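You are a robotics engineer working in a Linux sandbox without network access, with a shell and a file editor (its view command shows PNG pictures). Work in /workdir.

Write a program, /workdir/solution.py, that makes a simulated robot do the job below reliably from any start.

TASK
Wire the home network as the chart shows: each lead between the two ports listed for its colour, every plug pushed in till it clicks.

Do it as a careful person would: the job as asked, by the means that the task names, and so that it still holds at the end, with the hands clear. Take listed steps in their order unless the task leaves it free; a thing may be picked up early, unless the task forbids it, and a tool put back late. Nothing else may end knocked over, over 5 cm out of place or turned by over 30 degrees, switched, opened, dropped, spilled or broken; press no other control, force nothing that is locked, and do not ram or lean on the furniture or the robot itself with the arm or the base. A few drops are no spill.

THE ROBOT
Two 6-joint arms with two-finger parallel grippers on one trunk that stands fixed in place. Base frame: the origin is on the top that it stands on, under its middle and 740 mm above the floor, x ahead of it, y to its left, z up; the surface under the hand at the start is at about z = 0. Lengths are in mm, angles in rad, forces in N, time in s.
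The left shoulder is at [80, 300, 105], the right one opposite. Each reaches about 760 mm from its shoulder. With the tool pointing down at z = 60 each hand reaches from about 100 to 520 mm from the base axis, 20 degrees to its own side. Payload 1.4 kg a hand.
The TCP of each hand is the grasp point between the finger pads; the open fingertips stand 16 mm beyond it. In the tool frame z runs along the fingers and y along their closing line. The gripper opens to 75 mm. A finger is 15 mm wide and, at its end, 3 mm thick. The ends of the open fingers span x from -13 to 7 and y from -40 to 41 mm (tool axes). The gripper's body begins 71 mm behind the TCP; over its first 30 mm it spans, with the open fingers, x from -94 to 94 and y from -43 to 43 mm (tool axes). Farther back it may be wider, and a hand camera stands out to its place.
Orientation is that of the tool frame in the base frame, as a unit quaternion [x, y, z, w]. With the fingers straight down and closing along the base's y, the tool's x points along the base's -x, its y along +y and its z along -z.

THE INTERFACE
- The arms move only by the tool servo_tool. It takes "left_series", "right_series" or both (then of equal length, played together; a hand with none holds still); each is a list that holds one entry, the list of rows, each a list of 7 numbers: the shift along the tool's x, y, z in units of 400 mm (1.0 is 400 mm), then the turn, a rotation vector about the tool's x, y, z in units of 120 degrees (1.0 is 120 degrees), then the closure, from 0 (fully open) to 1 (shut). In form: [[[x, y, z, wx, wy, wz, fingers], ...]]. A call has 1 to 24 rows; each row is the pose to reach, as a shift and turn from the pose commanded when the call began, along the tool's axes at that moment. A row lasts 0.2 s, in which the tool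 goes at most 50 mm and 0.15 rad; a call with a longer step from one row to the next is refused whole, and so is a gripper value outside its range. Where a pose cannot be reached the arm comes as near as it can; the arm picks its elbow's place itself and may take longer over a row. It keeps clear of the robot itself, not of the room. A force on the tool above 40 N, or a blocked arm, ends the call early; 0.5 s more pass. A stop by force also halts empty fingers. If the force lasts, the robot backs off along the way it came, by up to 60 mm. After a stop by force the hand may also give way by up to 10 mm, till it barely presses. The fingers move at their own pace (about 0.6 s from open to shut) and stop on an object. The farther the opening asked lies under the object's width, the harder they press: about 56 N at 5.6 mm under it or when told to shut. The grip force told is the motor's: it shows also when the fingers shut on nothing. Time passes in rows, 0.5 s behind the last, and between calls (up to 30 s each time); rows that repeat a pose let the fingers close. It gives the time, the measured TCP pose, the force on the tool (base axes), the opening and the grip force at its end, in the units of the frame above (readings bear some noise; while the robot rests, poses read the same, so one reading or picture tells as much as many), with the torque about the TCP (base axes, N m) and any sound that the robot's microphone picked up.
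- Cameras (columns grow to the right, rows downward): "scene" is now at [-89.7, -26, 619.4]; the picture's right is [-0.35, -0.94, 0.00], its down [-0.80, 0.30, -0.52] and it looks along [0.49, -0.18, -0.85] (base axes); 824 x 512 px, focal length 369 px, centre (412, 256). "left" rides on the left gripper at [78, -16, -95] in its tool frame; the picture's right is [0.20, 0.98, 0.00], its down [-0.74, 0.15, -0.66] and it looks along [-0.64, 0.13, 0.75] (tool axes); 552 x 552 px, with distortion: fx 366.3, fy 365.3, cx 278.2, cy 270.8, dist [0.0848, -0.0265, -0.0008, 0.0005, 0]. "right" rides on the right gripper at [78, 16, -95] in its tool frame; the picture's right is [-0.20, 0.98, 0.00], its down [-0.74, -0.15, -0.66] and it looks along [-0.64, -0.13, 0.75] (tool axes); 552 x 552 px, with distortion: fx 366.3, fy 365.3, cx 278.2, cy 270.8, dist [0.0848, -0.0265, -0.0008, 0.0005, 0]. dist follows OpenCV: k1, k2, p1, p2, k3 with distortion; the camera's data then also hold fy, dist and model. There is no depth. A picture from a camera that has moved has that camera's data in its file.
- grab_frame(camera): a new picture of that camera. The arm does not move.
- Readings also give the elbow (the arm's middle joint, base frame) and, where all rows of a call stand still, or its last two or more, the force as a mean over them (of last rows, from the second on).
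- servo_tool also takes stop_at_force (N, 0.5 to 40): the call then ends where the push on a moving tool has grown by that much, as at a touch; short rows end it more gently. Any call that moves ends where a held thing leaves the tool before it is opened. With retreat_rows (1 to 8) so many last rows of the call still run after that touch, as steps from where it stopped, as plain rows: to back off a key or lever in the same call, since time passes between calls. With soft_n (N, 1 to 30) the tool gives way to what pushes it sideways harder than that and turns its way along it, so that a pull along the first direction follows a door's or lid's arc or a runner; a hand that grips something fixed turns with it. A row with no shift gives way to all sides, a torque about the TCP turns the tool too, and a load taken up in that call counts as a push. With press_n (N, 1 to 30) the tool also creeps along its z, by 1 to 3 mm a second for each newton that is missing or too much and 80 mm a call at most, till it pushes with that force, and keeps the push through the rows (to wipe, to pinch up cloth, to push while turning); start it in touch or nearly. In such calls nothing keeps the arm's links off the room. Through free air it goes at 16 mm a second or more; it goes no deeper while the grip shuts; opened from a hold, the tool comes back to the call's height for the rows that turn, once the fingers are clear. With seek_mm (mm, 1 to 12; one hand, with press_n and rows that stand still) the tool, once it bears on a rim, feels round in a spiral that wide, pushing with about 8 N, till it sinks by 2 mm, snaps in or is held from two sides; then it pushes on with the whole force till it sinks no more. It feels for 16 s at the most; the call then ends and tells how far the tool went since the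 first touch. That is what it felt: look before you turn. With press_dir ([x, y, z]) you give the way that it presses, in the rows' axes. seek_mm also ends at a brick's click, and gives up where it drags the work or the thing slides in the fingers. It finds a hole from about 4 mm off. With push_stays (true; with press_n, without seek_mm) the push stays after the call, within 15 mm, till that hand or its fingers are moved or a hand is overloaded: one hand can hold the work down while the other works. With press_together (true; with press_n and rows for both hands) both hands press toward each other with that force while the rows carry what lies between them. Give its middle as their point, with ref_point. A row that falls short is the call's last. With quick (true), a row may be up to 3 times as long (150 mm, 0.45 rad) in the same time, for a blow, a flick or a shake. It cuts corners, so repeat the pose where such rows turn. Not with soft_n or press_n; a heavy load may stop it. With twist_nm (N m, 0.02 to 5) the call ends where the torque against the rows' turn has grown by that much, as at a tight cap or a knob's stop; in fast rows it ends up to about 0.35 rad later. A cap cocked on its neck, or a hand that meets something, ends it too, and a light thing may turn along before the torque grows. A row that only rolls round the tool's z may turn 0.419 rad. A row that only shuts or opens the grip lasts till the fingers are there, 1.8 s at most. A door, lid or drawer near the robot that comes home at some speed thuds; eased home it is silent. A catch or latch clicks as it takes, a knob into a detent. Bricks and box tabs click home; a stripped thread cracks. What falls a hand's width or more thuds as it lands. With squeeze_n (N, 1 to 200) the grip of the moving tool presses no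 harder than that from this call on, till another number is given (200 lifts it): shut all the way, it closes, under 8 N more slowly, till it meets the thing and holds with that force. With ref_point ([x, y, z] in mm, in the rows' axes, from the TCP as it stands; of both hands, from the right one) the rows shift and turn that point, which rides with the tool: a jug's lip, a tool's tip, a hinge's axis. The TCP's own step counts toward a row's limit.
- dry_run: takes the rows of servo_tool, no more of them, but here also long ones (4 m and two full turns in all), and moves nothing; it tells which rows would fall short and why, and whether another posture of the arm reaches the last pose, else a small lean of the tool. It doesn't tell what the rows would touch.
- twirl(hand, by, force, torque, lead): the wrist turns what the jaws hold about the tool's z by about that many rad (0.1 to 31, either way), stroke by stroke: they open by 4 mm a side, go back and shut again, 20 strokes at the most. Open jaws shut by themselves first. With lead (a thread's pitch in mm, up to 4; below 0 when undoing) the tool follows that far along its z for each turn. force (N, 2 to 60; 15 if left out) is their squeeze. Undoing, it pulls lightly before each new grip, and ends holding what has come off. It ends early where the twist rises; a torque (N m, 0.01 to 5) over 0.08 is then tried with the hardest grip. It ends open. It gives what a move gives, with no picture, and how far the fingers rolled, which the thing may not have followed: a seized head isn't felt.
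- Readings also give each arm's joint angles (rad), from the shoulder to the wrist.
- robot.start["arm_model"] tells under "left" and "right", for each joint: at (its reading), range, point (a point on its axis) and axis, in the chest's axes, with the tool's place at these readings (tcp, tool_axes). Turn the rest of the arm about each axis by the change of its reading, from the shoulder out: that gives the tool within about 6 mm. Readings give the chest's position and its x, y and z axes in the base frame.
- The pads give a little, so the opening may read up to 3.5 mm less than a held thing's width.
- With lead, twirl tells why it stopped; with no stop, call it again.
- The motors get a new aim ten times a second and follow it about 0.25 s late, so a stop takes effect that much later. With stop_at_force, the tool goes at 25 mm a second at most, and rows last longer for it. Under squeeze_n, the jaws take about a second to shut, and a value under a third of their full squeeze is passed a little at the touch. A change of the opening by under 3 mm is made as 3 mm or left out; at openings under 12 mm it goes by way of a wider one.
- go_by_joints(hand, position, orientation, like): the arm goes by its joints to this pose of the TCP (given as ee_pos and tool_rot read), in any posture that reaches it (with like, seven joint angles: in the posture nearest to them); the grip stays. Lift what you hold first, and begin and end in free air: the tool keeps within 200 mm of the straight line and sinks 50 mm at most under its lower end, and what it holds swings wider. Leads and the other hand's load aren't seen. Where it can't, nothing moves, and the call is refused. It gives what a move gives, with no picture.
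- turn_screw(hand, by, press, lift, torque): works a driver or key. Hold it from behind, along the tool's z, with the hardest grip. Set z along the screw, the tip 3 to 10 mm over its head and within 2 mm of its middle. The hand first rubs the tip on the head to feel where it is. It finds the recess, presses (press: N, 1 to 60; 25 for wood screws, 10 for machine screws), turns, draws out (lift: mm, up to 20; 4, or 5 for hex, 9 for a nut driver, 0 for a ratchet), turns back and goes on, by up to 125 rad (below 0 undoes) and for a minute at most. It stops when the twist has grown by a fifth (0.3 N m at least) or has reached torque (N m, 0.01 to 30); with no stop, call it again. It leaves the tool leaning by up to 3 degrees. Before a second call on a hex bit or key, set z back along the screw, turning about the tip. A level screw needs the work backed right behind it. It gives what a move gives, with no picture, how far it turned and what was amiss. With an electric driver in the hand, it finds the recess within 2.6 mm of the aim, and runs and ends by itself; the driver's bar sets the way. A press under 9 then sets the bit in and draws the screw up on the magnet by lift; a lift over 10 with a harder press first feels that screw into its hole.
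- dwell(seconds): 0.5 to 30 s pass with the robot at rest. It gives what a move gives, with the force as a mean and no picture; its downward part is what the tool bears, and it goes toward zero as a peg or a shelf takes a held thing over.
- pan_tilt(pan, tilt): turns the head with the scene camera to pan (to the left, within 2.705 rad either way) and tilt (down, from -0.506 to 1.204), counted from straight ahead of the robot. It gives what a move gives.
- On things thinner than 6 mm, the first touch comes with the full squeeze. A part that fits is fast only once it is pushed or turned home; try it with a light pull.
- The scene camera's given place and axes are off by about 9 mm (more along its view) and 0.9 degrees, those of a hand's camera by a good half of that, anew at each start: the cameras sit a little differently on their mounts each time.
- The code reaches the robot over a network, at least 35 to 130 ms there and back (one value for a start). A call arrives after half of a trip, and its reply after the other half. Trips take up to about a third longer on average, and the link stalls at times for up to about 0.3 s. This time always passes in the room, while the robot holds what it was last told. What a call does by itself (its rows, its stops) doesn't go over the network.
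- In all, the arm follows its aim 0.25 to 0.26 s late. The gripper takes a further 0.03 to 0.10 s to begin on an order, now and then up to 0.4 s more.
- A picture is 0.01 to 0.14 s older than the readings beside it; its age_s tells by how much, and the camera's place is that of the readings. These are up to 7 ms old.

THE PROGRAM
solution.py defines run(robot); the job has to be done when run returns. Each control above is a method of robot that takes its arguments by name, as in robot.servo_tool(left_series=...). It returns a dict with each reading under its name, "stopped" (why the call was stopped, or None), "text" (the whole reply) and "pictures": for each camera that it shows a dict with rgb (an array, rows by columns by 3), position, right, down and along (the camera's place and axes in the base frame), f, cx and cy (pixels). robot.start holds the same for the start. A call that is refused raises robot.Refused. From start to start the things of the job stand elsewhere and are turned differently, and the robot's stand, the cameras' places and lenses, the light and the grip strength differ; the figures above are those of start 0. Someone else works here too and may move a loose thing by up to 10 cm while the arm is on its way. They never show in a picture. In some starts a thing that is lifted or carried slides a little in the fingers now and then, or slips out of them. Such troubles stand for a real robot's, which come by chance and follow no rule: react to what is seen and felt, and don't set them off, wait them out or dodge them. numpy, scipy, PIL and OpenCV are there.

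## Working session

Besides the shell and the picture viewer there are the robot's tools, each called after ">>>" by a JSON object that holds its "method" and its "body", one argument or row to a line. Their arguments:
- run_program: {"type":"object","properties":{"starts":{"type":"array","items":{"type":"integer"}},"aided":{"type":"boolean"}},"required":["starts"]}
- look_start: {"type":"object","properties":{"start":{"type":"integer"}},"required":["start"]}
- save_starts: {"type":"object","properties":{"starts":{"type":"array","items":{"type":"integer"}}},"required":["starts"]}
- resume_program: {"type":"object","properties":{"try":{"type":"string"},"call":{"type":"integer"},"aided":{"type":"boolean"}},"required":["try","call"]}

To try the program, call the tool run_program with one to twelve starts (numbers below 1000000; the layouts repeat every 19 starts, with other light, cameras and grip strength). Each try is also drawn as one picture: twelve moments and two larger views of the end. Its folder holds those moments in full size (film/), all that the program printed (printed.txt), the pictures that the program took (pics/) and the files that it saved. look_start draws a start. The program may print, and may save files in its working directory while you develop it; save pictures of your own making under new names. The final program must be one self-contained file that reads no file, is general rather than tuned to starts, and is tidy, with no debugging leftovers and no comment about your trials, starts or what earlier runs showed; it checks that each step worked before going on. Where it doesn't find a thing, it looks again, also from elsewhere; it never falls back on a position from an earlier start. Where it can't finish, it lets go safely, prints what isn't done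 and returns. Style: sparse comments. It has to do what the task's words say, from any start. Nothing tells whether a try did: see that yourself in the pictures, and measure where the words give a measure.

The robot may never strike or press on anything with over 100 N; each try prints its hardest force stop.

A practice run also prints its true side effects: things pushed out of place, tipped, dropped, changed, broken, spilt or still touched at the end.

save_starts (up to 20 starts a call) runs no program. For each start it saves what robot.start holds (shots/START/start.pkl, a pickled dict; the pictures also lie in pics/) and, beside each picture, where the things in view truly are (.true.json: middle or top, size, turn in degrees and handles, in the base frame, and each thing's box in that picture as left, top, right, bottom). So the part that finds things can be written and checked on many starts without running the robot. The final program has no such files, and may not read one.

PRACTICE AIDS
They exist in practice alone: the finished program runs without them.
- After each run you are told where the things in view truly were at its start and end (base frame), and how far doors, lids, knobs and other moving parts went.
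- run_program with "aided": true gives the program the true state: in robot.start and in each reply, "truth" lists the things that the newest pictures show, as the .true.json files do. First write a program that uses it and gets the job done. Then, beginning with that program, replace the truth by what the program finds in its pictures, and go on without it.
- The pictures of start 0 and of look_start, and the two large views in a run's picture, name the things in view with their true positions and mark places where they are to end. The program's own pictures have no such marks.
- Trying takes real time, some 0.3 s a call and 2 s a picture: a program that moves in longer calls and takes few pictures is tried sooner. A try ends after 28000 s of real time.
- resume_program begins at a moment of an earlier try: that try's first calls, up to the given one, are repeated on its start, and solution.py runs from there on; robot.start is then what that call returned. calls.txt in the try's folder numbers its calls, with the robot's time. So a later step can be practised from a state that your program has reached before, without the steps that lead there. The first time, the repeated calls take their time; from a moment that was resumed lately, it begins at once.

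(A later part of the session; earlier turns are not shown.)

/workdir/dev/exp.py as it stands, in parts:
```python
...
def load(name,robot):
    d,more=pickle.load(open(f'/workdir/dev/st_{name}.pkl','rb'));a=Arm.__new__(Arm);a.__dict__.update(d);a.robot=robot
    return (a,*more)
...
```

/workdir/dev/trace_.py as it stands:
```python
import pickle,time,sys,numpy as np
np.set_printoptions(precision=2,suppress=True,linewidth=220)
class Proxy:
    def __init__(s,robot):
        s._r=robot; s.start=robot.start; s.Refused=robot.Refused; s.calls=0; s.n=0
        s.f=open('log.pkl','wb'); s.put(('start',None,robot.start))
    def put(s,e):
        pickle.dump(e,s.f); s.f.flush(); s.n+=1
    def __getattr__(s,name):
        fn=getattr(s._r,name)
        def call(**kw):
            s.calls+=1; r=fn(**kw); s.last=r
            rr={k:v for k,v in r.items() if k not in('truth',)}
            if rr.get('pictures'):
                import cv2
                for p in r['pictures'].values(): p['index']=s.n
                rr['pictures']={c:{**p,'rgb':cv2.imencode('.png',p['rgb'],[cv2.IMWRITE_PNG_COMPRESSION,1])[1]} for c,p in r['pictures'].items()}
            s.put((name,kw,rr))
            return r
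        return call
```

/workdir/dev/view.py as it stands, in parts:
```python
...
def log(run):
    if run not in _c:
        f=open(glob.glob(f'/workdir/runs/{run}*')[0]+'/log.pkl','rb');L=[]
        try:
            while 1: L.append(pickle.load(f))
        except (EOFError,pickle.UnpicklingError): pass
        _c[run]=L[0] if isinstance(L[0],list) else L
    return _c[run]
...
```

```bash
cd /workdir; cat src/f_arm.py; cat dev/exp.py; cat solution.py
```

```text
# ---------------------------------------------------------------- an arm

LAG = np.array([7, 21, 12, 13, 13, 8]) * 1e-3
STIFFNESS = np.array([80, 80, 80, 11, 11, 11]) * 1e3
OPEN = 75.0
DOWN = pose(np.diag([-1.0, 1.0, -1.0]))
# Spreads of the base's place, the joints' zeros, the tool's place and a part that changes from pose to pose.
DOUBT = np.r_[14, 8, 3, 0.005, 0.005, 0.025, [0.035] * 6, [1.0] * 3, [0.008] * 3, [1.3] * 3, [0.005] * 3]
PLAY = np.r_[[0.7] * 3, [0.003] * 3]


def hand_pose(position, yaw=0.0, tilt=0.0):
    """The tool with its fingers leaning forward by tilt."""
    return shift(*position) @ turn(yaw, -tilt) @ DOWN


class Arm:
    """Moves the fingers to poses in the row frame, and learns from the ports where they truly are."""

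    def __init__(self, robot, side, base):
        self.robot, self.side, self.base = robot, side, base
        self.chain = Chain(robot.start["arm_model"][side], np.array(robot.start["chest position"]))
        self.note(robot.start)
        self.aim = self.q.copy()
        self.opening = OPEN
        self.lag = np.array([-LAG, LAG])
        self.told_mount = inv(self.chain.forward(self.q)[0]) @ View(robot.start["pictures"][side]).told
        self.mount = self.told_mount
        self.error, self.doubt = np.zeros(24), np.diag(DOUBT ** 2)
        self.sighted_at = self.tool()

    def note(self, reply):
        self.reply = reply
        self.width = reply[self.side + "_width"]
        q = np.array(reply[self.side + "_joint angles"])[JOINTS]
        T, J = self.chain.forward(q)
        miss = np.array(reply[self.side + "_ee_pos"]) - T[:3, 3]
        self.q = q + J[:3].T @ np.linalg.solve(J[:3] @ J[:3].T + 1e4 * np.eye(3), miss)

    def tool(self, q=None, error=None):
        q, e = self.q if q is None else q, self.error if error is None else error
        return twist(e[:6]) @ self.base @ self.chain.forward(q + e[6:12])[0] @ twist(e[12:18] + e[18:])

    def joints(self, tool, near=None):
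        """The readings at which the fingers are at this pose, and how far they fall short."""
        e = self.error
        T = inv(twist(e[:6]) @ self.base) @ tool @ inv(twist(e[12:18] + e[18:]))
        return self.chain.inverse(T, self.q if near is None else near, e[6:12])

    def reaches(self, tool):
        q, short = self.joints(tool, self.chain.at)
        return short < 0.5 and np.minimum(q - self.chain.limits[:, 0], self.chain.limits[:, 1] - q).min() > 0.04

    def play(self, aims, **options):
        """Sends joint aims as rows, in as many calls as they need."""
        closure = float(np.clip(1 - self.opening / OPEN, 0, 1))
        for first in range(0, len(aims), 24):
            part = aims[first:first + 24]
            origin = inv(self.chain.forward(self.aim)[0])
            rows = [[*map(float, untwist(origin @ self.chain.forward(q)[0]) / ([400] * 3 + [120 * DEG] * 3)), closure]
                    for q in part]
            self.note(self.robot.servo_tool(**{self.side + "_series": [rows]}, **options))
            self.aim = part[-1]
            if self.reply["stopped"]:
                self.aim = self.q.copy()
                return False
        return True

    def move(self, *targets, pace=30.0, rest=2):
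        """Goes through these poses in straight lines, leading each joint by what its friction takes."""
        here, q = self.tool(), self.q
        lead = np.clip(self.aim - q, 2 * self.lag[0], 2 * self.lag[1])
        aims, run = [], np.zeros(6)
        for target in targets:
            way, spin = target[:3, 3] - here[:3, 3], untwist(inv(here) @ target)[3:]
            count = int(max(np.linalg.norm(way) / pace, np.linalg.norm(spin) / min(0.09, pace / 250))) + 1
            for k in np.arange(1, count + 1) / count:
                step = self.joints(shift(*k * way) @ here @ twist(np.r_[0, 0, 0, k * spin]), q)[0]
                run = np.where(run * (step - q) < 0, 0, run) + step - q
                lead = np.where(run > 0.0015, np.maximum(lead, self.lag[1]), lead)
                lead = np.where(run < -0.0015, np.minimum(lead, self.lag[0]), lead)
                lead = np.where(np.abs(run) > 0.03, np.clip(lead, *self.lag), lead)
                aims.append(np.clip(step + lead, *self.chain.limits.T))
                q = step
            here = target
        done = self.play(self.spaced(aims) + aims[-1:] * rest)
        if done and rest > 1:
            seen = np.clip(self.aim - self.q, self.lag[0] - 0.012, self.lag[1] + 0.012)
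            self.lag = np.where([run < -0.008, run > 0.008], 0.7 * self.lag + 0.3 * seen, self.lag)
        return done

    def spaced(self, aims):
        """The aims with more between them where a row would be too long."""
        out, last = [], self.aim
        for q in aims:
            d = untwist(inv(self.chain.forward(last)[0]) @ self.chain.forward(q)[0])
            count = int(max(np.linalg.norm(d[:3]) / 45, np.linalg.norm(d[3:]) / 0.135)) + 1
            out += [last + (q - last) * (k + 1) / count for k in range(count)]
            last = q
        return out

    def grip(self, opening, rows=3, **options):
        self.opening = opening
        return self.play([self.aim] * rows, **options)

    def look(self):
        view = View(self.robot.grab_frame(camera=self.side)["pictures"][self.side])
        view.T = self.tool() @ self.mount
        mask_fingers(view, self.mount, self.width)
        balance(view)
        return view

    def expect(self):
        """How the errors show in the tool's pose, and the spread of that pose."""
        here = self.tool()
        keep = np.r_[np.ones(18), [np.exp(-np.linalg.norm(here[:3, 3] - self.sighted_at[:3, 3]) / 120)] * 6]
        self.error = self.error * keep
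        self.doubt = self.doubt * np.outer(keep, keep) + np.diag((1 - keep ** 2) * DOUBT ** 2)
        self.sighted_at = here = self.tool()
        H = np.array([untwist(inv(here) @ self.tool(error=self.error + 1e-5 * e)) / 1e-5 for e in np.eye(24)]).T
        return H, H @ self.doubt @ H.T + np.diag(PLAY ** 2)

    def sight(self, view, start=None, skip=()):
        """Sets the view's pose by the ports that it shows, and learns from that."""
        H, spread = self.expect()
        view.T = self.tool() @ self.mount
        wide = np.sqrt(np.diag(spread)[:3].sum()) > 4
        T, info, edges, good = fit_row(view, view.T if start is None else start, view.T, spread, inv(self.mount),
                                       [8, 6, 4, 3, 2, 1.5] if wide else [6, 4, 3, 2, 1.5], skip)
        if good.sum() < max(14, 0.5 * len(good)):
            return False
        gain = self.doubt @ H.T @ np.linalg.inv(spread)
        self.error = self.error + gain @ untwist(inv(self.tool()) @ T @ inv(self.mount))
        self.doubt = self.doubt - gain @ (spread - np.linalg.inv(info)) @ gain.T
        view.T = T
        return True
from sol import *
from trace_ import Proxy
import pickle
def f6(T): return np.r_[T[:3,3],angles(T)/DEG]
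def calibrate(arm,ys):
    views=[]
    for i,(x,y,z,yaw,tilt) in enumerate(ys):
        arm.move(hand_pose((x,y,z),yaw*DEG,tilt*DEG),rest=3)
        v=arm.look();v.q=arm.q;views.append(v)
    top=View(arm.robot.start['pictures'][arm.side]);top.rgb=np.max([v.rgb for v in views]+[top.rgb],0)
    arm.mount,share=fit_mount(top,arm.width,arm.told_mount);print('mount',untwist(inv(arm.told_mount)@arm.mount)*[1,1,1,57,57,57],share,arm.mount[:3,3])
    q=arm.q
    for i,v in enumerate(views):
        arm.q=v.q;v.hand[:]=0;mask_fingers(v,arm.mount,arm.width);g=arm.tool()@arm.mount;st=None
        if i<2:
            at=shift(*g[:3,3])
            st,sc=find_row(v,[at@turn(a*DEG,0,b*DEG)@shift(dx)@inv(at)@g for a in(-4,0,4) for b in(-3,0,3) for dx in(-15,0,15)],(40,30),6);print('agree',sc)
        ok=arm.sight(v,st);print(i,ok,row_agreement(v,v.T),untwist(inv(g@inv(arm.mount))@v.T@inv(arm.mount))*[1,1,1,57,57,57])
    arm.q=q;print('err',arm.error[:3],arm.error[3:12]/DEG,arm.error[12:15])
def setup(robot):
    robot.pan_tilt(pan=0.0,tilt=0.95)
    v=View(robot.grab_frame(camera='scene')['pictures']['scene'])
    v.T,sc=find_row(v,[turn(a*DEG)@shift(-x,-60)@v.told for a in(-4,-2,0,2,4) for x in range(370,551,20)],(160,15),12);balance(v)
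    b=v.T@inv(v.told);base=shift(b[0,3]+b[2,3],b[1,3])@turn(angles(b)[0]);print('row',sc,f6(inv(base)))
    return v,base
def grasp_pose(plug,tilt,along=-31,z=0.8):
    yaw=angles(plug)[0];p=carry(plug,(along,0,0))
    return hand_pose((p[0],p[1],z),yaw,tilt)@shift(-5,0,-16)
def settle(arm,T,n=3,tol=1.0):
    for i in range(n):
        e=untwist(inv(T)@arm.tool())
        if np.linalg.norm(e[:3])<tol:break
        arm.move(T,pace=8)
        print('   settle',e*[1,1,1,57,57,57],'->',untwist(inv(T)@arm.tool())*[1,1,1,57,57,57])
def see_plug(arm,colour,P,sig=(4,4,.25,.05,.02,.15),reaches=(10,7,5,3,2,1.5)):
    v=arm.look();ok=arm.sight(v)
    mask_fingers(v,arm.mount,arm.width,False);P0=shift(*P[:2,3],shape_of(colour).rest)@turn(angles(P)[0])
    P,info,e,good=fit_plug(v,colour,P0,P0,sig,reaches)
    print(arm.robot.n-1,'plug',ok,f6(P),good.sum(),len(good),'sd',np.sqrt(np.diag(np.linalg.inv(info)))*[1,1,1,57,57,57],'in tool',f6(inv(v.T@inv(arm.mount))@P)[:3])
    arm.robot.put(('plug',arm.robot.n-1,dict(T=v.T,P=P,colour=colour,mount=arm.mount,width=arm.width)))
    return v,P
def pick(arm,colour,P,tilt=28*DEG):
    arm.opening=40
    m=middle_of(P);yaw=angles(P)[0]
    arm.move(hand_pose((m[0]-10,m[1],75),yaw,15*DEG),rest=3)
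    v=arm.look();print('sight',arm.sight(v))
    F=find_plugs(v,colour,(m[0]-50,m[0]+50,m[1]-50,m[1]+50));print([(round(s,2),f6(T)) for s,T in F])
    P=min(F,key=lambda f:np.linalg.norm(middle_of(f[1])-m))[1]
    P,info,e,good=fit_plug(v,colour,P,P,(4,4,.25,.05,.02,.15),(6,4,3,2,1.5));print(f6(P),good.sum(),len(good))
    arm.opening=26
    arm.move(shift(0,0,18)@grasp_pose(P,tilt),rest=3)
    v,P=see_plug(arm,colour,P)
    P=arm.tool()@arm.mount@inv(v.T)@P
    G=grasp_pose(P,tilt);settle(arm,shift(0,0,18)@G,2)
    arm.move(G,pace=6);settle(arm,G,2)
    v,P=see_plug(arm,colour,P)
    arm.grip(0,5);print('width',arm.width,arm.reply[arm.side+'_gripper_force'])
    v,P=see_plug(arm,colour,P)
    H=inv(v.T@inv(arm.mount))@P
    arm.move(shift(-10,0,40)@arm.tool(),pace=12)
    return H
def see_held(arm,colour,H):
    v=arm.look();ok=arm.sight(v);G=v.T@inv(arm.mount);mask_fingers(v,arm.mount,arm.width,False)
    P,info,e,good=fit_plug(v,colour,G@H,G@H,(.5,1,.5,.03,.08,.03),(8,5,3,2,1.5))
    H=inv(G)@P
    print(arm.robot.n-1,'held',ok,f6(P),good.sum(),len(good),'sd',np.sqrt(np.diag(np.linalg.inv(info)))*[1,1,1,57,57,57],'in tool',f6(DOWN@H),'w',arm.width,'model',f6(arm.tool()@H)[:3])
    arm.robot.put(('plug',arm.robot.n-1,dict(T=v.T,P=P,colour=colour,mount=arm.mount,width=arm.width)))
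    return v,P,H

def press(arm,H,goal,force,rows=3,fix=None):
    q=arm.joints(goal@inv(H))[0];T,J=arm.chain.forward(q+arm.error[6:12])
    d=T[:3,:3]@H[:3,0];r=T[:3,:3]@H[:3,3];w=np.r_[d,np.cross(r,d)]
    aim=q+J.T@w*force/STIFFNESS+arm.lead+(0 if fix is None else fix)
    a0=arm.aim
    arm.play(arm.spaced([a0+(aim-a0)*(k+1)/rows for k in range(rows)])+[aim]*2)
def extra(r):
    return {k:v for k,v in r.items() if not k.startswith(('left','right','chest','head','text','clock','pictures','truth'))}

def save(name,robot,arm,*more):
    d=dict(arm.__dict__);d.pop('robot');d['reply']={k:v for k,v in d['reply'].items() if k!='pictures'}
    pickle.dump((d,more),open(f'/workdir/dev/st_{name}.pkl','wb'));print('CHECKPOINT',name,robot.calls)
def load(name,robot):
    d,more=pickle.load(open(f'/workdir/dev/st_{name}.pkl','rb'));a=Arm.__new__(Arm);a.__dict__.update(d);a.robot=robot
    return (a,*more)
def peek(arm,colour,H,y,tag=''):
    v=arm.look();ok=arm.sight(v);G=v.T@inv(arm.mount);mask_fingers(v,arm.mount,arm.width,False)
    P,info,e,good=fit_plug(v,colour,G@H,G@H,(.5,.5,.5,.03,.05,.03),(5,3,2,1.5));H=inv(G)@P
    sh=shape_of(colour);lead=carry(P,[(0,a*sh.nose[1]/2,b*sh.nose[2]/2) for a in(-1,1) for b in(-1,1)])[:,0].max()
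    print(arm.robot.n-1,tag,f6(shift(0,-y,-PORT_Z)@P),'lead %.2f'%lead,good.sum(),len(good),'F',arm.reply[arm.side+'_ft_force'],np.round((arm.aim-arm.q)*1000),extra(arm.reply))
    arm.robot.put(('plug',arm.robot.n-1,dict(T=v.T,P=P,colour=colour,mount=arm.mount,width=arm.width)))
    return P,H
def peek2(arm,H,y,tag=''):
    v=arm.look();ok=arm.sight(v);G=v.T@inv(arm.mount);P=G@H
    sh=NETWORK;lead=carry(P,[(0,a*sh.nose[1]/2,b*sh.nose[2]/2) for a in(-1,1) for b in(-1,1)])[:,0].max()
    print(arm.robot.n-1,tag,f6(shift(0,-y,-PORT_Z)@P),'lead %.2f'%lead,'F',arm.reply[arm.side+'_ft_force'],np.round((arm.aim-arm.q)*1000),extra(arm.reply))
    arm.robot.put(('plug',arm.robot.n-1,dict(T=v.T,P=P,colour='orange',mount=arm.mount,width=arm.width)))
    return P
import sys
sys.path.insert(0,'/workdir/dev')
from exp import *
def run(robot):
    robot=Proxy(robot)
    arm,H,y=load('a',robot)
    rng=np.random.default_rng(0)
    lag=np.array([-LAG,LAG])
    for k in range(36):
        o=rng.uniform(-2,2,2)
        arm.lag=lag.copy()
        arm.move(shift(-14,y+o[0],PORT_Z+o[1])@inv(H),pace=10,rest=0)
        arm.move(shift(-3,y+o[0],PORT_Z+o[1])@inv(H),pace=4)
        P=peek2(arm,H,y,'  near %.1f %.1f'%tuple(o))
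        if P[0,3]>0:break
        q=arm.joints(shift(-3,y+o[0],PORT_Z+o[1])@inv(H))[0];arm.lead=arm.aim-q
        press(arm,H,shift(1,y+o[0],PORT_Z+o[1]),2.5)
        P=peek2(arm,H,y,'touch')
        if k>28 and P[0,3]>1.5:break
    for i in range(1,20):
        press(arm,H,shift(2+1.5*i,y,PORT_Z),min(2+2*i,20))
        P=peek2(arm,H,y,i)
        if 'click' in arm.reply['text']: print(arm.reply['text']);break
    arm.lead=0;press(arm,H,shift(P[0,3],y,PORT_Z),0,6);peek2(arm,H,y)
    arm.grip(26,4);peek2(arm,H,y)
    arm.move(shift(-10,0,40)@arm.tool());arm.look()
```

```bash
cd /workdir; cat dev/trace_.py dev/view.py dev/ov.py dev/build.sh; ls runs/012_start0 runs/012_start0/film; tail -n 40 runs/012_start0/printed.txt; tail -n 30 runs/012_start0/calls.txt
```

```text
import pickle,time,sys,numpy as np
np.set_printoptions(precision=2,suppress=True,linewidth=220)
class Proxy:
    def __init__(s,robot):
        s._r=robot; s.start=robot.start; s.Refused=robot.Refused; s.calls=0; s.n=0
        s.f=open('log.pkl','wb'); s.put(('start',None,robot.start))
    def put(s,e):
        pickle.dump(e,s.f); s.f.flush(); s.n+=1
    def __getattr__(s,name):
        fn=getattr(s._r,name)
        def call(**kw):
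            s.calls+=1; r=fn(**kw); s.last=r
            rr={k:v for k,v in r.items() if k not in('truth',)}
            if rr.get('pictures'):
                import cv2
                for p in r['pictures'].values(): p['index']=s.n
                rr['pictures']={c:{**p,'rgb':cv2.imencode('.png',p['rgb'],[cv2.IMWRITE_PNG_COMPRESSION,1])[1]} for c,p in r['pictures'].items()}
            s.put((name,kw,rr))
            return r
        return call
import cv2,numpy as np,sys,glob,pickle
_c={}
def log(run):
    if run not in _c:
        f=open(glob.glob(f'/workdir/runs/{run}*')[0]+'/log.pkl','rb');L=[]
        try:
            while 1: L.append(pickle.load(f))
        except (EOFError,pickle.UnpicklingError): pass
        _c[run]=L[0] if isinstance(L[0],list) else L
    return _c[run]
def pic(run,k,cam=None):
    P=log(run)[k][2]['pictures']
    p=P[cam] if cam else list(P.values())[0]
    if p['rgb'].ndim<3: p={**p,'rgb':cv2.imdecode(p['rgb'],1)}
    return p
def img(run,k,cam=None):
    im=pic(run,k,cam)['rgb'][:,:,::-1]
    return np.ascontiguousarray(im[::-1,::-1] if im.shape[0]==552 else im)
def crop(im,x,y,w,h,s):
    return cv2.resize(im[y:y+h,x:x+w],None,fx=s,fy=s,interpolation=cv2.INTER_CUBIC)
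def tile(ims,cols,out='/workdir/v/m.png',labels=None):
    H=max(i.shape[0] for i in ims);W=max(i.shape[1] for i in ims)
    ims=[cv2.copyMakeBorder(i,0,H-i.shape[0],0,W-i.shape[1],0) for i in ims]
    if labels:
        for i,l in zip(ims,labels): cv2.putText(i,str(l),(5,20),0,0.6,(0,255,255),2)
    while len(ims)%cols: ims.append(np.zeros_like(ims[0]))
    cv2.imwrite(out,np.vstack([np.hstack(ims[i:i+cols]) for i in range(0,len(ims),cols)]))
if __name__=='__main__':
    run=sys.argv[1];cols=int(sys.argv[2]);sc=float(sys.argv[3]);ks=[]
    for a in sys.argv[4:]:
        if '-' in a: lo,hi=map(int,a.split('-')); ks+=[k for k in range(lo,min(hi+1,len(log(run)))) if log(run)[k][2].get('pictures')]
        else: ks.append(int(a))
    ims=[img(run,k) for k in ks]
    ims=[cv2.resize(i,None,fx=sc*552/i.shape[1],fy=sc*552/i.shape[1],interpolation=cv2.INTER_AREA) for i in ims]
    tile(ims,cols,labels=ks)
# overlay of logged plug fits: python3 ov.py RUN cols scale [ks]
from sol import *
from view import log,pic,tile,crop
import sys
def draw(run,k,d,sc=3,half=70,mask=True):
    v=View(pic(run,k));v.T=d['T'];mask_fingers(v,d['mount'],d['width'],False);sh=shape_of(d['colour'])
    T=inv(v.T)@d['P'];e=plug_outline(sh,T);uv=v.pixels(carry(T,e[:,:3]));c=v.project(middle_of(d['P']))
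    x,y=np.clip((c-half).astype(int),0,552-2*half)
    im=crop(v.rgb[:,:,::-1].astype(np.uint8),x,y,2*half,2*half,sc)
    pt=lambda u:tuple(np.round((u-[x,y]+.5)*sc-.5).astype(int))
    for u,s in zip(uv,v.shows(uv)): cv2.circle(im,pt(u),1,(255,0,255) if s else (0,255,255),-1)
    for u in v.project(ROW_EDGES[:,:3]): cv2.circle(im,pt(u),1,(0,255,0),-1)
    if mask:
        for cc in cv2.findContours(v.hand,cv2.RETR_LIST,cv2.CHAIN_APPROX_NONE)[0]:
            for u in cc[::3,0]: cv2.circle(im,pt(u),0,(255,255,0),-1)
    return im
if __name__=='__main__':
    run=sys.argv[1];L=log(run);E=[(k,d) for n,k,d in L if n=='plug']
    ks=[]
    for a in sys.argv[4:]:
        lo,_,hi=a.partition('-');ks+=range(int(lo),int(hi or lo)+1)
    if ks:E=[e for e in E if e[0] in ks]
    tile([draw(run,k,d,float(sys.argv[3])) for k,d in E],int(sys.argv[2]),labels=[k for k,d in E])
cd /workdir; cat src/*.py > dev/sol.py
runs/012_start0:
calls.txt
film
film.png
log.pkl
pics
printed.txt
solution.py

runs/012_start0/film:
00_33s.png
01_45s.png
02_63s.png
03_75s.png
04_87s.png
05_106s.png
06_117s.png
07_138s.png
08_155s.png
09_173s.png
10_204s.png
11_217s.png
160 touch [-0.56  2.32  1.49  0.15  0.23  0.28] lead -0.52 F [-9.9, 6.2, -1.5] [-14.  24. -26. -36.   9.  -8.] {'stopped': None}
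164   near -1.1 0.5 [-4.32  1.5  -1.22 -0.04  0.49  0.29] lead -4.28 F [-5.8, 3.6, -1.7] [ -5.  22. -18.   8. -10.  -3.] {'stopped': None}
167 touch [ 2.33  0.03  0.52  0.05 -0.08 -0.09] lead 2.34 F [-6.0, 2.8, -1.2] [-12.  20. -20. -29.  12.  -6.] {'stopped': None}
171   near -1.7 1.3 [-3.9   1.4  -0.76 -0.    0.47  0.08] lead -3.87 F [-6.7, 5.1, -1.5] [ -2.  26. -26.  17.  -6.  -5.] {'stopped': None}
174 touch [ 2.01 -0.36  0.81 -0.05  0.26  0.14] lead 2.03 F [-5.1, 1.0, -0.4] [-11.  15. -11. -37.  14.  -3.] {'stopped': None}
178   near 1.1 -1.0 [-4.86  3.32 -2.15 -0.05  0.23  0.42] lead -4.84 F [-7.0, 5.0, -1.8] [ -8.  25. -22.  11. -15.  -6.] {'stopped': None}
181 touch [-0.59  3.26 -1.23 -0.05  0.28  0.23] lead -0.56 F [-8.8, 3.9, -0.9] [-14.  24. -25. -36.  11.  -6.] {'stopped': None}
185   near 1.5 -1.8 [-2.98  4.38 -3.28  0.    0.55  0.28] lead -2.94 F [-5.9, 4.6, -2.4] [ -2.  18. -10.   5.  -8.  -3.] {'stopped': None}
188 touch [-0.58  3.32 -1.57  0.03  0.25  0.13] lead -0.56 F [-9.7, 5.8, -1.6] [-15.  24. -24. -35.  11.  -7.] {'stopped': None}
192   near -0.7 -1.4 [-3.71  1.3  -3.07 -0.16  0.48  0.23] lead -3.66 F [-7.1, 5.4, -1.1] [ -4.  19. -13.   8.  -9.  -4.] {'stopped': None}
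195 touch [-0.56  2.83 -2.39 -0.01  0.56  0.46] lead -0.52 F [-9.5, 5.9, -2.5] [-12.  20. -20. -42.  11.  -5.] {'stopped': None}
199   near -0.2 1.2 [-5.02  2.24 -0.54  0.05  0.34  0.05] lead -4.99 F [-6.4, 4.7, -1.8] [ -5.  29. -30.  18.  -9.  -7.] {'stopped': None}
202 touch [ 1.89  0.16  0.83 -0.06 -0.15 -0.22] lead 1.90 F [-8.9, 4.5, -1.1] [-13.  21. -24. -24.  14.  -5.] {'stopped': None}
206   near -1.1 -1.8 [-3.55  0.98 -3.03 -0.24  0.53  0.39] lead -3.49 F [-6.0, 3.4, -1.3] [-4. 18. -9.  4. -8. -1.] {'stopped': None}
209 touch [-0.56  3.21 -2.4   0.17  0.7   0.58] lead -0.50 F [-8.9, 5.2, -1.5] [-12.  18. -15. -49.  10.  -6.] {'stopped': None}
213   near -0.4 -1.2 [-4.73  1.84 -3.01 -0.24  0.64  0.4 ] lead -4.66 F [-7.0, 5.5, -1.7] [ -5.  20. -13.   4.  -8.  -2.] {'stopped': None}
216 touch [-0.56  4.   -2.12  0.1   0.68  0.51] lead -0.51 F [-9.5, 6.1, -1.4] [-10.  21. -20. -45.  13.  -4.] {'stopped': None}
220   near -1.6 0.3 [-3.69 -0.64 -1.61 -0.09  0.52  0.56] lead -3.64 F [-5.9, 3.7, -1.0] [ -7.  13.  -3.  -1. -13.  -5.] {'stopped': None}
223 touch [ 1.82  0.15  0.8   0.13 -0.02  0.17] lead 1.83 F [-7.2, 4.4, -0.6] [-12.  18. -15. -35.   9.  -7.] {'stopped': None}
226 1 [ 2.97  0.04  0.81 -0.01  0.02  0.02] lead 2.98 F [-10.3, 3.7, -1.5] [-21.  19. -22. -61.  24.  -9.] {'stopped': None}
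229 2 [5.39 0.01 0.7  0.   0.06 0.09] lead 5.39 F [-11.4, 4.2, -2.2] [ -27.   12.  -17. -103.   43.   -8.] {'stopped': None}
232 3 [ 5.68  0.01  0.68 -0.11  0.02  0.11] lead 5.69 F [-13.7, 3.4, -1.7] [ -36.   16.  -32. -133.   62.   -7.] {'stopped': None}
235 4 [ 5.79  0.    0.68 -0.23  0.07  0.25] lead 5.82 F [-17.3, 5.0, -1.5] [ -44.   17.  -41. -169.   80.   -7.] {'stopped': None}
238 5 [ 6.6  -0.01  0.65 -0.37  0.19  0.48] lead 6.65 F [-15.1, 2.6, 0.1] [ -53.   14.  -44. -210.   97.   -6.] {'stopped': None}
241 6 [ 6.69 -0.01  0.65 -0.52  0.27  0.61] lead 6.77 F [-19.8, 3.2, -1.8] [ -62.   14.  -50. -248.  114.   -3.] {'stopped': None}
244 7 [ 7.5  -0.02  0.63 -0.63  0.3   0.66] lead 7.58 F [-23.7, 4.9, -1.7] [ -69.   15.  -59. -283.  133.   -4.] {'stopped': None}
247 8 [ 7.59 -0.03  0.63 -0.85  0.42  0.82] lead 7.70 F [-26.7, 5.2, -1.8] [ -78.   14.  -66. -322.  151.    0.] {'stopped': None}
250 9 [ 7.75 -0.04  0.57 -0.96  0.8   0.9 ] lead 7.90 F [-27.2, 3.3, -0.7] [ -86.   11.  -66. -367.  174.   -1.] {'stopped': None}
253 10 [ 7.82 -0.04  0.57 -1.02  0.89  0.95] lead 7.99 F [-29.2, 5.1, -1.8] [ -88.   15.  -73. -367.  173.   -2.] {'stopped': None}
256 11 [ 7.91 -0.06  0.52 -1.14  1.26  0.93] lead 8.11 F [-29.9, 6.0, -1.5] [ -89.   15.  -73. -373.  177.    0.] {'stopped': None}
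259 12 [ 7.96 -0.06  0.49 -1.28  1.6   1.08] lead 8.21 F [-30.1, 6.4, -1.0] [ -91.   15.  -71. -380.  178.    1.] {'stopped': None}
262 13 [ 8.   -0.06  0.44 -1.28  1.67  1.11] lead 8.25 F [-31.2, 5.7, -1.6] [ -93.   19.  -76. -381.  178.   -1.] {'stopped': None}
265 14 [ 8.05 -0.05  0.26 -1.26  2.08  1.17] lead 8.32 F [-31.8, 6.4, -1.5] [ -94.   17.  -72. -391.  180.   -3.] {'stopped': None}
268 15 [ 8.11 -0.05  0.13 -1.24  2.31  1.19] lead 8.40 F [-33.1, 5.8, -1.9] [ -95.   18.  -73. -395.  181.   -5.] {'stopped': None}
271 16 [ 8.16 -0.06  0.06 -1.24  2.43  1.15] lead 8.46 F [-32.7, 6.3, -1.1] [ -97.   22.  -80. -395.  182.   -6.] {'stopped': None}
274 17 [ 8.22 -0.06 -0.19 -1.24  2.9   1.14] lead 8.55 F [-33.3, 6.3, -1.3] [ -96.   20.  -74. -406.  186.   -8.] {'stopped': None}
277 18 [ 8.27 -0.06 -0.32 -1.24  3.11  1.14] lead 8.62 F [-33.6, 7.0, -1.4] [ -98.   22.  -77. -409.  188.  -10.] {'stopped': None}
280 19 [ 8.34 -0.06 -0.61 -1.22  3.61  1.23] lead 8.72 F [-34.4, 6.4, -1.7] [ -98.   17.  -67. -423.  190.  -11.] {'stopped': None}
283  [ 8.42 -0.09 -0.47 -0.73  1.59 -0.36] lead 8.60 F [3.9, -4.4, 4.2] [ -1.  -8.  18. -27.  29.  12.] {'stopped': None}
286  [10.91  1.92  0.33 -0.03  0.95  0.06] lead 10.98 F [0.8, -0.5, 0.7] [ -1.  -8.  17. -24.  14.   5.] {'stopped': None}
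201 191.8 s servo_tool
202 191.8 s grab_frame
203 193.6 s servo_tool
204 193.7 s grab_frame
205 195.3 s servo_tool
206 195.4 s grab_frame
207 197.1 s servo_tool
208 197.1 s grab_frame
209 198.8 s servo_tool
210 198.9 s grab_frame
211 200.5 s servo_tool
212 200.6 s grab_frame
213 202.2 s servo_tool
214 202.3 s grab_frame
215 203.9 s servo_tool
216 204.0 s grab_frame
217 205.7 s servo_tool
218 205.8 s grab_frame
219 207.4 s servo_tool
220 207.5 s grab_frame
221 209.1 s servo_tool
222 209.2 s grab_frame
223 210.8 s servo_tool
224 210.9 s grab_frame
225 213.2 s servo_tool
226 213.2 s grab_frame
227 214.9 s servo_tool
228 215.0 s grab_frame
229 216.4 s servo_tool
230 216.5 s grab_frame
```

```bash
cd /workdir/dev; python3 ov.py 012 4 3 223 226 229 235 244 253 280 286; python3 - <<'E'
from view import *
L=log('012')
for k in (228,243,279,282,285):
    print(k,L[k][0],{a:b for a,b in L[k][2].items() if a in('text',)})
E
```

```text
228 servo_tool {'text': "clock: 181.4\nleft_ee_pos: [465.7, 11.8, 41.7]\nleft_tool_rot: [0.025, 0.972, 0.0, 0.233]\nleft_ft_force: [-11.4, 4.2, -2.2]\nleft_mean force: [-12.13, 4.63, -1.68]\nleft_ft_torque: [0.0, 0.05, 0.0]\nleft_width: 12.9\nleft_gripper_force: 56.0\nleft_joint angles: [0.663, 0.7, 0.0, 1.225, 0.829, 1.845, 0.557]\nleft_elbow: [210.0, 183.0, 306.9]\nright_ee_pos: [397.4, -293.8, 121.4]\nright_tool_rot: [0.001, 1.0, 0.006, -0.012]\nright_ft_force: [-0.2, -0.5, -0.2]\nright_mean force: [0.08, -0.07, 0.35]\nright_ft_torque: [-0.03, 0.0, -0.01]\nright_width: 74.9\nright_gripper_force: 0.1\nright_joint angles: [0.01, 0.454, 0.0, 1.285, 1.428, 1.559, 0.012]\nright_elbow: [196.0, -299.0, 342.1]\nleft joints allow a turn about the tool's z of: [2.618, -1.396]\nchest position: [0.0, 0.0, 105.1]\nchest axes: [[1.0, 0.0, 0.0], [0.0, 1.0, 0.0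], [0.0, 0.0, 1.0]]\nhead pan, tilt: [0.002, 0.949]"}
243 servo_tool {'text': "clock: 190.0\nleft_ee_pos: [470.9, 13.5, 42.8]\nleft_tool_rot: [0.028, 0.972, 0.004, 0.233]\nleft_ft_force: [-23.7, 4.9, -1.7]\nleft_mean force: [-23.23, 4.65, -1.4]\nleft_ft_torque: [0.17, 0.04, -0.05]\nleft_width: 12.9\nleft_gripper_force: 56.0\nleft_joint angles: [0.654, 0.717, 0.0, 1.19, 0.846, 1.847, 0.545]\nleft_elbow: [213.0, 182.1, 303.9]\nright_ee_pos: [397.4, -293.8, 121.4]\nright_tool_rot: [0.001, 1.0, 0.006, -0.012]\nright_ft_force: [0.9, 0.6, 0.7]\nright_mean force: [0.14, 0.1, 0.05]\nright_ft_torque: [0.0, 0.02, -0.01]\nright_width: 74.9\nright_gripper_force: 0.0\nright_joint angles: [0.01, 0.454, 0.0, 1.285, 1.428, 1.559, 0.012]\nright_elbow: [196.0, -299.0, 342.1]\nleft joints allow a turn about the tool's z of: [2.618, -1.396]\nchest position: [0.0, 0.0, 105.1]\nchest axes: [[1.0, 0.0, 0.0], [0.0, 1.0, 0.0], [0.0, 0.0, 1.0]]\nhead pan, tilt: [0.002, 0.949]"}
279 servo_tool {'text': "clock: 210.8\nleft_ee_pos: [474.5, 14.7, 43.3]\nleft_tool_rot: [0.032, 0.978, 0.009, 0.207]\nleft_ft_force: [-34.4, 6.4, -1.7]\nleft_mean force: [-33.76, 6.46, -1.16]\nleft_ft_torque: [-0.11, -0.49, 0.12]\nleft_width: 12.9\nleft_gripper_force: 56.0\nleft_joint angles: [0.641, 0.782, 0.0, 1.066, 0.953, 1.819, 0.532]\nleft_elbow: [225.2, 177.0, 292.0]\nright_ee_pos: [397.4, -293.8, 121.4]\nright_tool_rot: [0.001, 1.0, 0.006, -0.012]\nright_ft_force: [0.2, 0.2, -0.5]\nright_mean force: [-0.29, -0.03, 0.31]\nright_ft_torque: [-0.01, -0.01, 0.04]\nright_width: 74.9\nright_gripper_force: 0.1\nright_joint angles: [0.01, 0.454, 0.0, 1.285, 1.428, 1.559, 0.012]\nright_elbow: [196.0, -299.0, 342.1]\nleft joints allow a turn about the tool's z of: [2.618, -1.571]\nchest position: [0.0, 0.0, 105.1]\nchest axes: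 [[1.0, 0.0, 0.0], [0.0, 1.0, 0.0], [0.0, 0.0, 1.0]]\nhead pan, tilt: [0.002, 0.949]"}
282 servo_tool {'text': "clock: 213.2\nleft_ee_pos: [467.6, 11.6, 41.5]\nleft_tool_rot: [0.03, 0.974, -0.005, 0.223]\nleft_ft_force: [3.9, -4.4, 4.2]\nleft_mean force: [4.43, -4.22, 4.35]\nleft_ft_torque: [0.05, -0.01, -0.09]\nleft_width: 12.9\nleft_gripper_force: 56.3\nleft_joint angles: [0.653, 0.717, 0.0, 1.192, 0.852, 1.819, 0.543]\nleft_elbow: [213.8, 182.1, 303.9]\nright_ee_pos: [397.4, -293.8, 121.4]\nright_tool_rot: [0.001, 1.0, 0.006, -0.012]\nright_ft_force: [-0.1, -0.4, 0.3]\nright_mean force: [0.2, -0.29, 0.05]\nright_ft_torque: [0.0, -0.01, -0.03]\nright_width: 74.9\nright_gripper_force: 0.1\nright_joint angles: [0.01, 0.454, 0.0, 1.285, 1.428, 1.559, 0.012]\nright_elbow: [196.0, -299.0, 342.1]\nleft joints allow a turn about the tool's z of: [2.618, -1.396]\nchest position: [0.0, 0.0, 105.1]\nchest axes: [[1.0, 0.0, 0.0001], [0.0, 1.0, 0.0], [-0.0001, 0.0, 1.0]]\nhead pan, tilt: [0.002, 0.949]"}
285 servo_tool {'text': "clock: 214.9\nleft_ee_pos: [469.6, 12.8, 41.7]\nleft_tool_rot: [0.026, 0.973, 0.0, 0.229]\nleft_ft_force: [0.8, -0.5, 0.7]\nleft_mean force: [1.63, -2.19, 1.28]\nleft_ft_torque: [0.02, 0.09, -0.07]\nleft_width: 25.9\nleft_gripper_force: 0.1\nleft_joint angles: [0.653, 0.717, 0.0, 1.192, 0.848, 1.834, 0.55]\nleft_elbow: [213.8, 182.1, 303.9]\nright_ee_pos: [397.4, -293.8, 121.4]\nright_tool_rot: [0.001, 1.0, 0.006, -0.012]\nright_ft_force: [0.2, 0.0, -0.2]\nright_mean force: [0.01, 0.1, 0.17]\nright_ft_torque: [-0.03, -0.02, -0.02]\nright_width: 74.9\nright_gripper_force: 0.1\nright_joint angles: [0.01, 0.454, 0.0, 1.285, 1.428, 1.559, 0.012]\nright_elbow: [196.0, -299.0, 342.1]\nleft joints allow a turn about the tool's z of: [2.618, -1.396]\nchest position: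 [0.0, 0.0, 105.1]\nchest axes: [[1.0, 0.0, 0.0], [0.0, 1.0, 0.0], [0.0, 0.0, 1.0]]\nhead pan, tilt: [0.002, 0.949]"}
```

View /workdir/v/m.png

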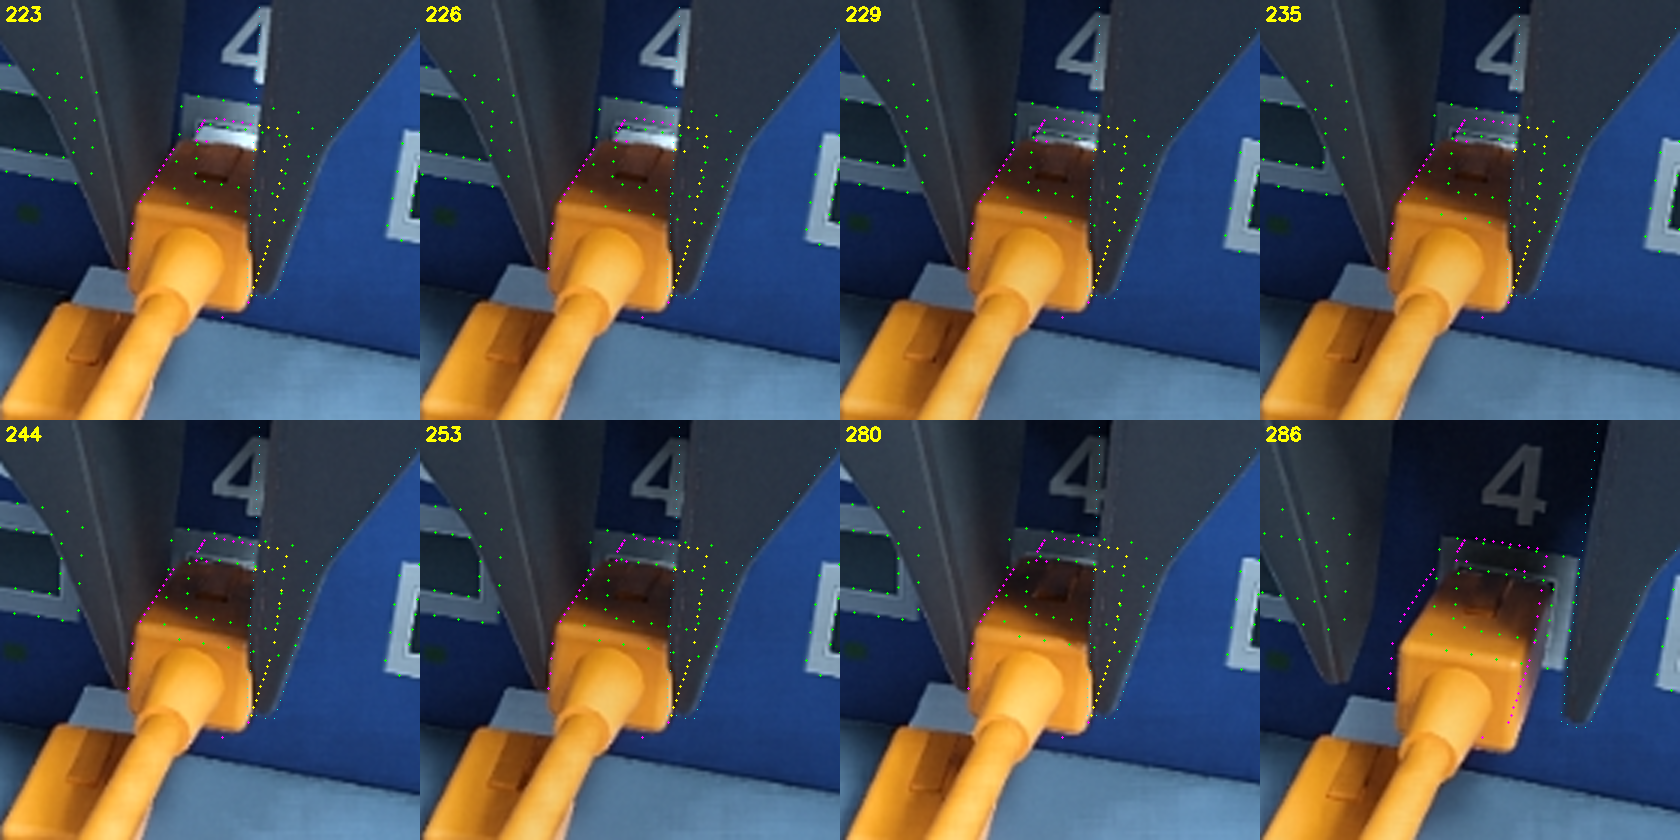

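View /workdir/runs/012_start0/film.png

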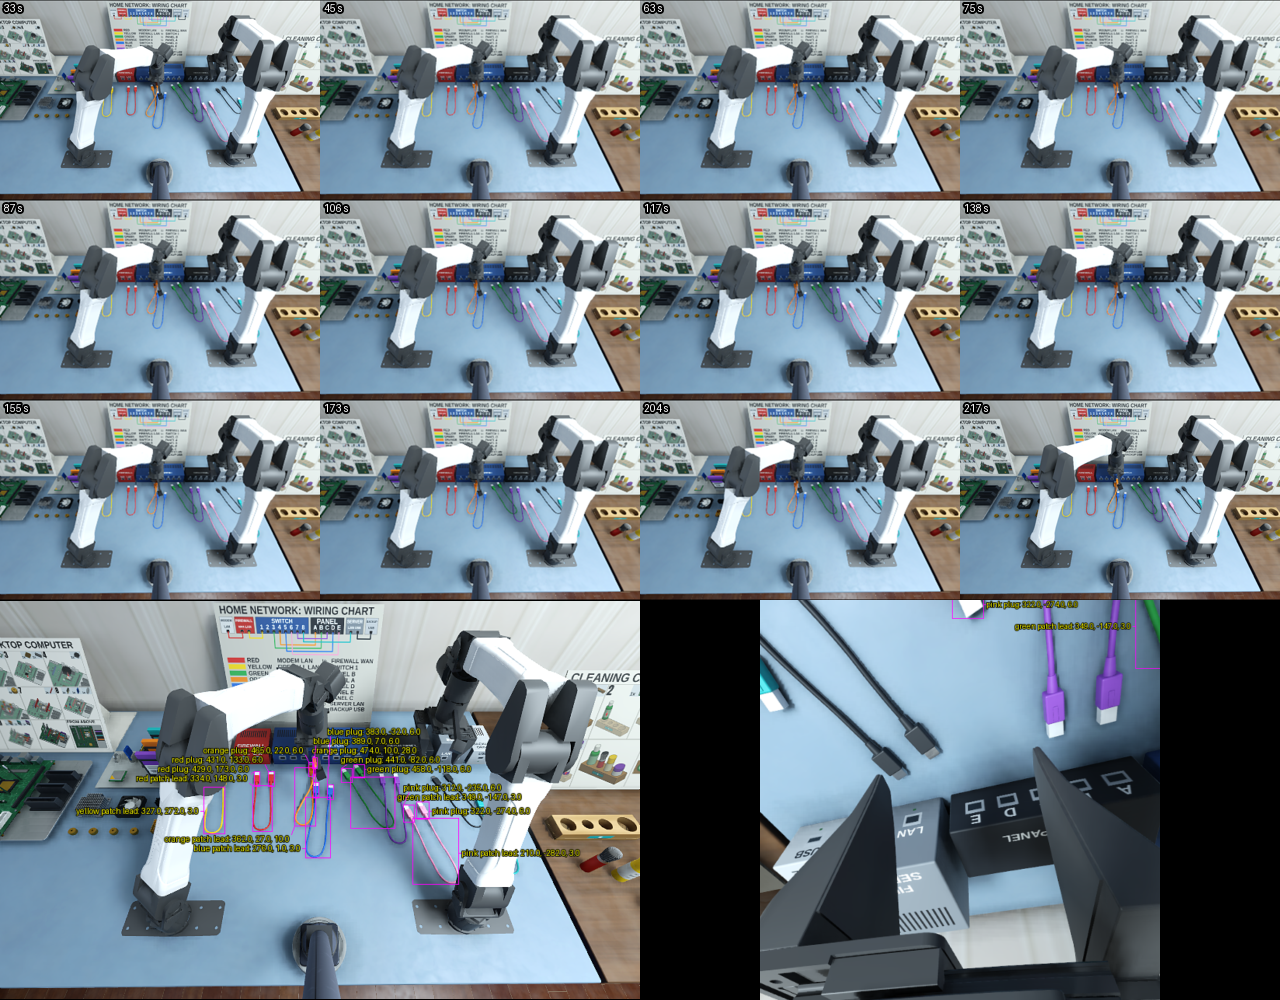

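```bash
cd /workdir; ls shots/0 shots/0/pics start0 start0/pics; python3 - <<'E'
import json
for f in ['shots/0/pics/000_scene.true.json']:
    import glob
    for g in glob.glob('shots/0/pics/*scene*.true.json'):
        d=json.load(open(g))
        for t in (d if isinstance(d,list) else d.get('things',d)): print(t)
E
```

```text
shots/0:
pics
start.pkl

shots/0/pics:
000_left.json
000_left.png
000_left.true.json
000_right.json
000_right.png
000_right.true.json
000_scene.json
000_scene.png
000_scene.true.json

start0:
pics

start0/pics:
000_left.json
000_left.png
000_right.json
000_right.png
000_scene.json
000_scene.png
{'name': 'red patch lead', 'centre': [334.0, 148.0, 3.0], 'corners': [[273.0, 159.0, 2.0], [273.0, 130.0, 2.0], [408.0, 132.0, 6.0], [406.0, 172.0, 6.0]], 'top_z': 6.0, 'box': [229, 238, 266, 303]}
{'name': 'red plug', 'centre': [429.0, 173.0, 6.0], 'size': [14.0, 12.0, 49.0], 'yaw': -87.0, 'tilt': 90, 'foot_top_z': [0.0, 12.0], 'box': [223, 225, 234, 246]}
{'name': 'red plug', 'centre': [431.0, 133.0, 6.0], 'size': [14.0, 12.0, 49.0], 'yaw': -87.0, 'tilt': 90, 'foot_top_z': [0.0, 12.0], 'box': [243, 219, 254, 239]}
{'name': 'yellow patch lead', 'centre': [327.0, 272.0, 3.0], 'corners': [[265.0, 279.0, 2.0], [267.0, 249.0, 2.0], [402.0, 262.0, 6.0], [397.0, 302.0, 6.0]], 'top_z': 6.0, 'box': [160, 260, 198, 329]}
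{'name': 'yellow plug', 'centre': [419.0, 305.0, 6.0], 'size': [14.0, 12.0, 49.0], 'yaw': -83.0, 'tilt': 90, 'foot_top_z': [0.0, 12.0], 'box': [153, 248, 165, 270]}
{'name': 'yellow plug', 'centre': [424.0, 265.0, 6.0], 'size': [14.0, 12.0, 49.0], 'yaw': -83.0, 'tilt': 90, 'foot_top_z': [0.0, 12.0], 'box': [174, 240, 187, 262]}
{'name': 'green patch lead', 'centre': [349.0, -147.0, 3.0], 'corners': [[274.0, -166.0, 2.0], [286.0, -192.0, 2.0], [437.0, -128.0, 6.0], [421.0, -91.0, 6.0]], 'top_z': 6.0, 'box': [355, 193, 423, 249]}
{'name': 'green plug', 'centre': [441.0, -82.0, 6.0], 'size': [14.0, 12.0, 49.0], 'yaw': -65.0, 'tilt': 90, 'foot_top_z': [0.0, 12.0], 'box': [339, 190, 357, 206]}
{'name': 'green plug', 'centre': [458.0, -118.0, 6.0], 'size': [14.0, 12.0, 49.0], 'yaw': -65.0, 'tilt': 90, 'foot_top_z': [0.0, 12.0], 'box': [353, 180, 370, 195]}
{'name': 'orange patch lead', 'centre': [284.0, 70.0, 3.0], 'corners': [[206.0, 59.0, 2.0], [371.0, 45.0, 6.0], [374.0, 85.0, 6.0], [210.0, 88.0, 2.0]], 'top_z': 6.0, 'box': [276, 240, 312, 321]}
{'name': 'orange plug', 'centre': [396.0, 84.0, 6.0], 'size': [14.0, 12.0, 49.0], 'yaw': -93.0, 'tilt': 90, 'foot_top_z': [0.0, 12.0], 'box': [271, 225, 280, 246]}
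{'name': 'orange plug', 'centre': [394.0, 44.0, 6.0], 'size': [14.0, 12.0, 49.0], 'yaw': -93.0, 'tilt': 90, 'foot_top_z': [0.0, 12.0], 'box': [290, 220, 300, 241]}
{'name': 'blue patch lead', 'centre': [275.0, 3.0, 3.0], 'corners': [[198.0, 0.0, 2.0], [360.0, -29.0, 6.0], [366.0, 11.0, 6.0], [203.0, 28.0, 2.0]], 'top_z': 6.0, 'box': [313, 234, 346, 314]}
{'name': 'blue plug', 'centre': [388.0, 8.0, 6.0], 'size': [14.0, 12.0, 49.0], 'yaw': -98.0, 'tilt': 90, 'foot_top_z': [0.0, 12.0], 'box': [309, 218, 318, 238]}
{'name': 'blue plug', 'centre': [383.0, -32.0, 6.0], 'size': [14.0, 12.0, 49.0], 'yaw': -98.0, 'tilt': 90, 'foot_top_z': [0.0, 12.0], 'box': [328, 214, 337, 235]}
{'name': 'pink patch lead', 'centre': [210.0, -282.0, 3.0], 'corners': [[133.0, -287.0, 2.0], [140.0, -314.0, 2.0], [300.0, -279.0, 6.0], [290.0, -240.0, 6.0]], 'top_z': 6.0, 'box': [443, 221, 506, 290]}
```

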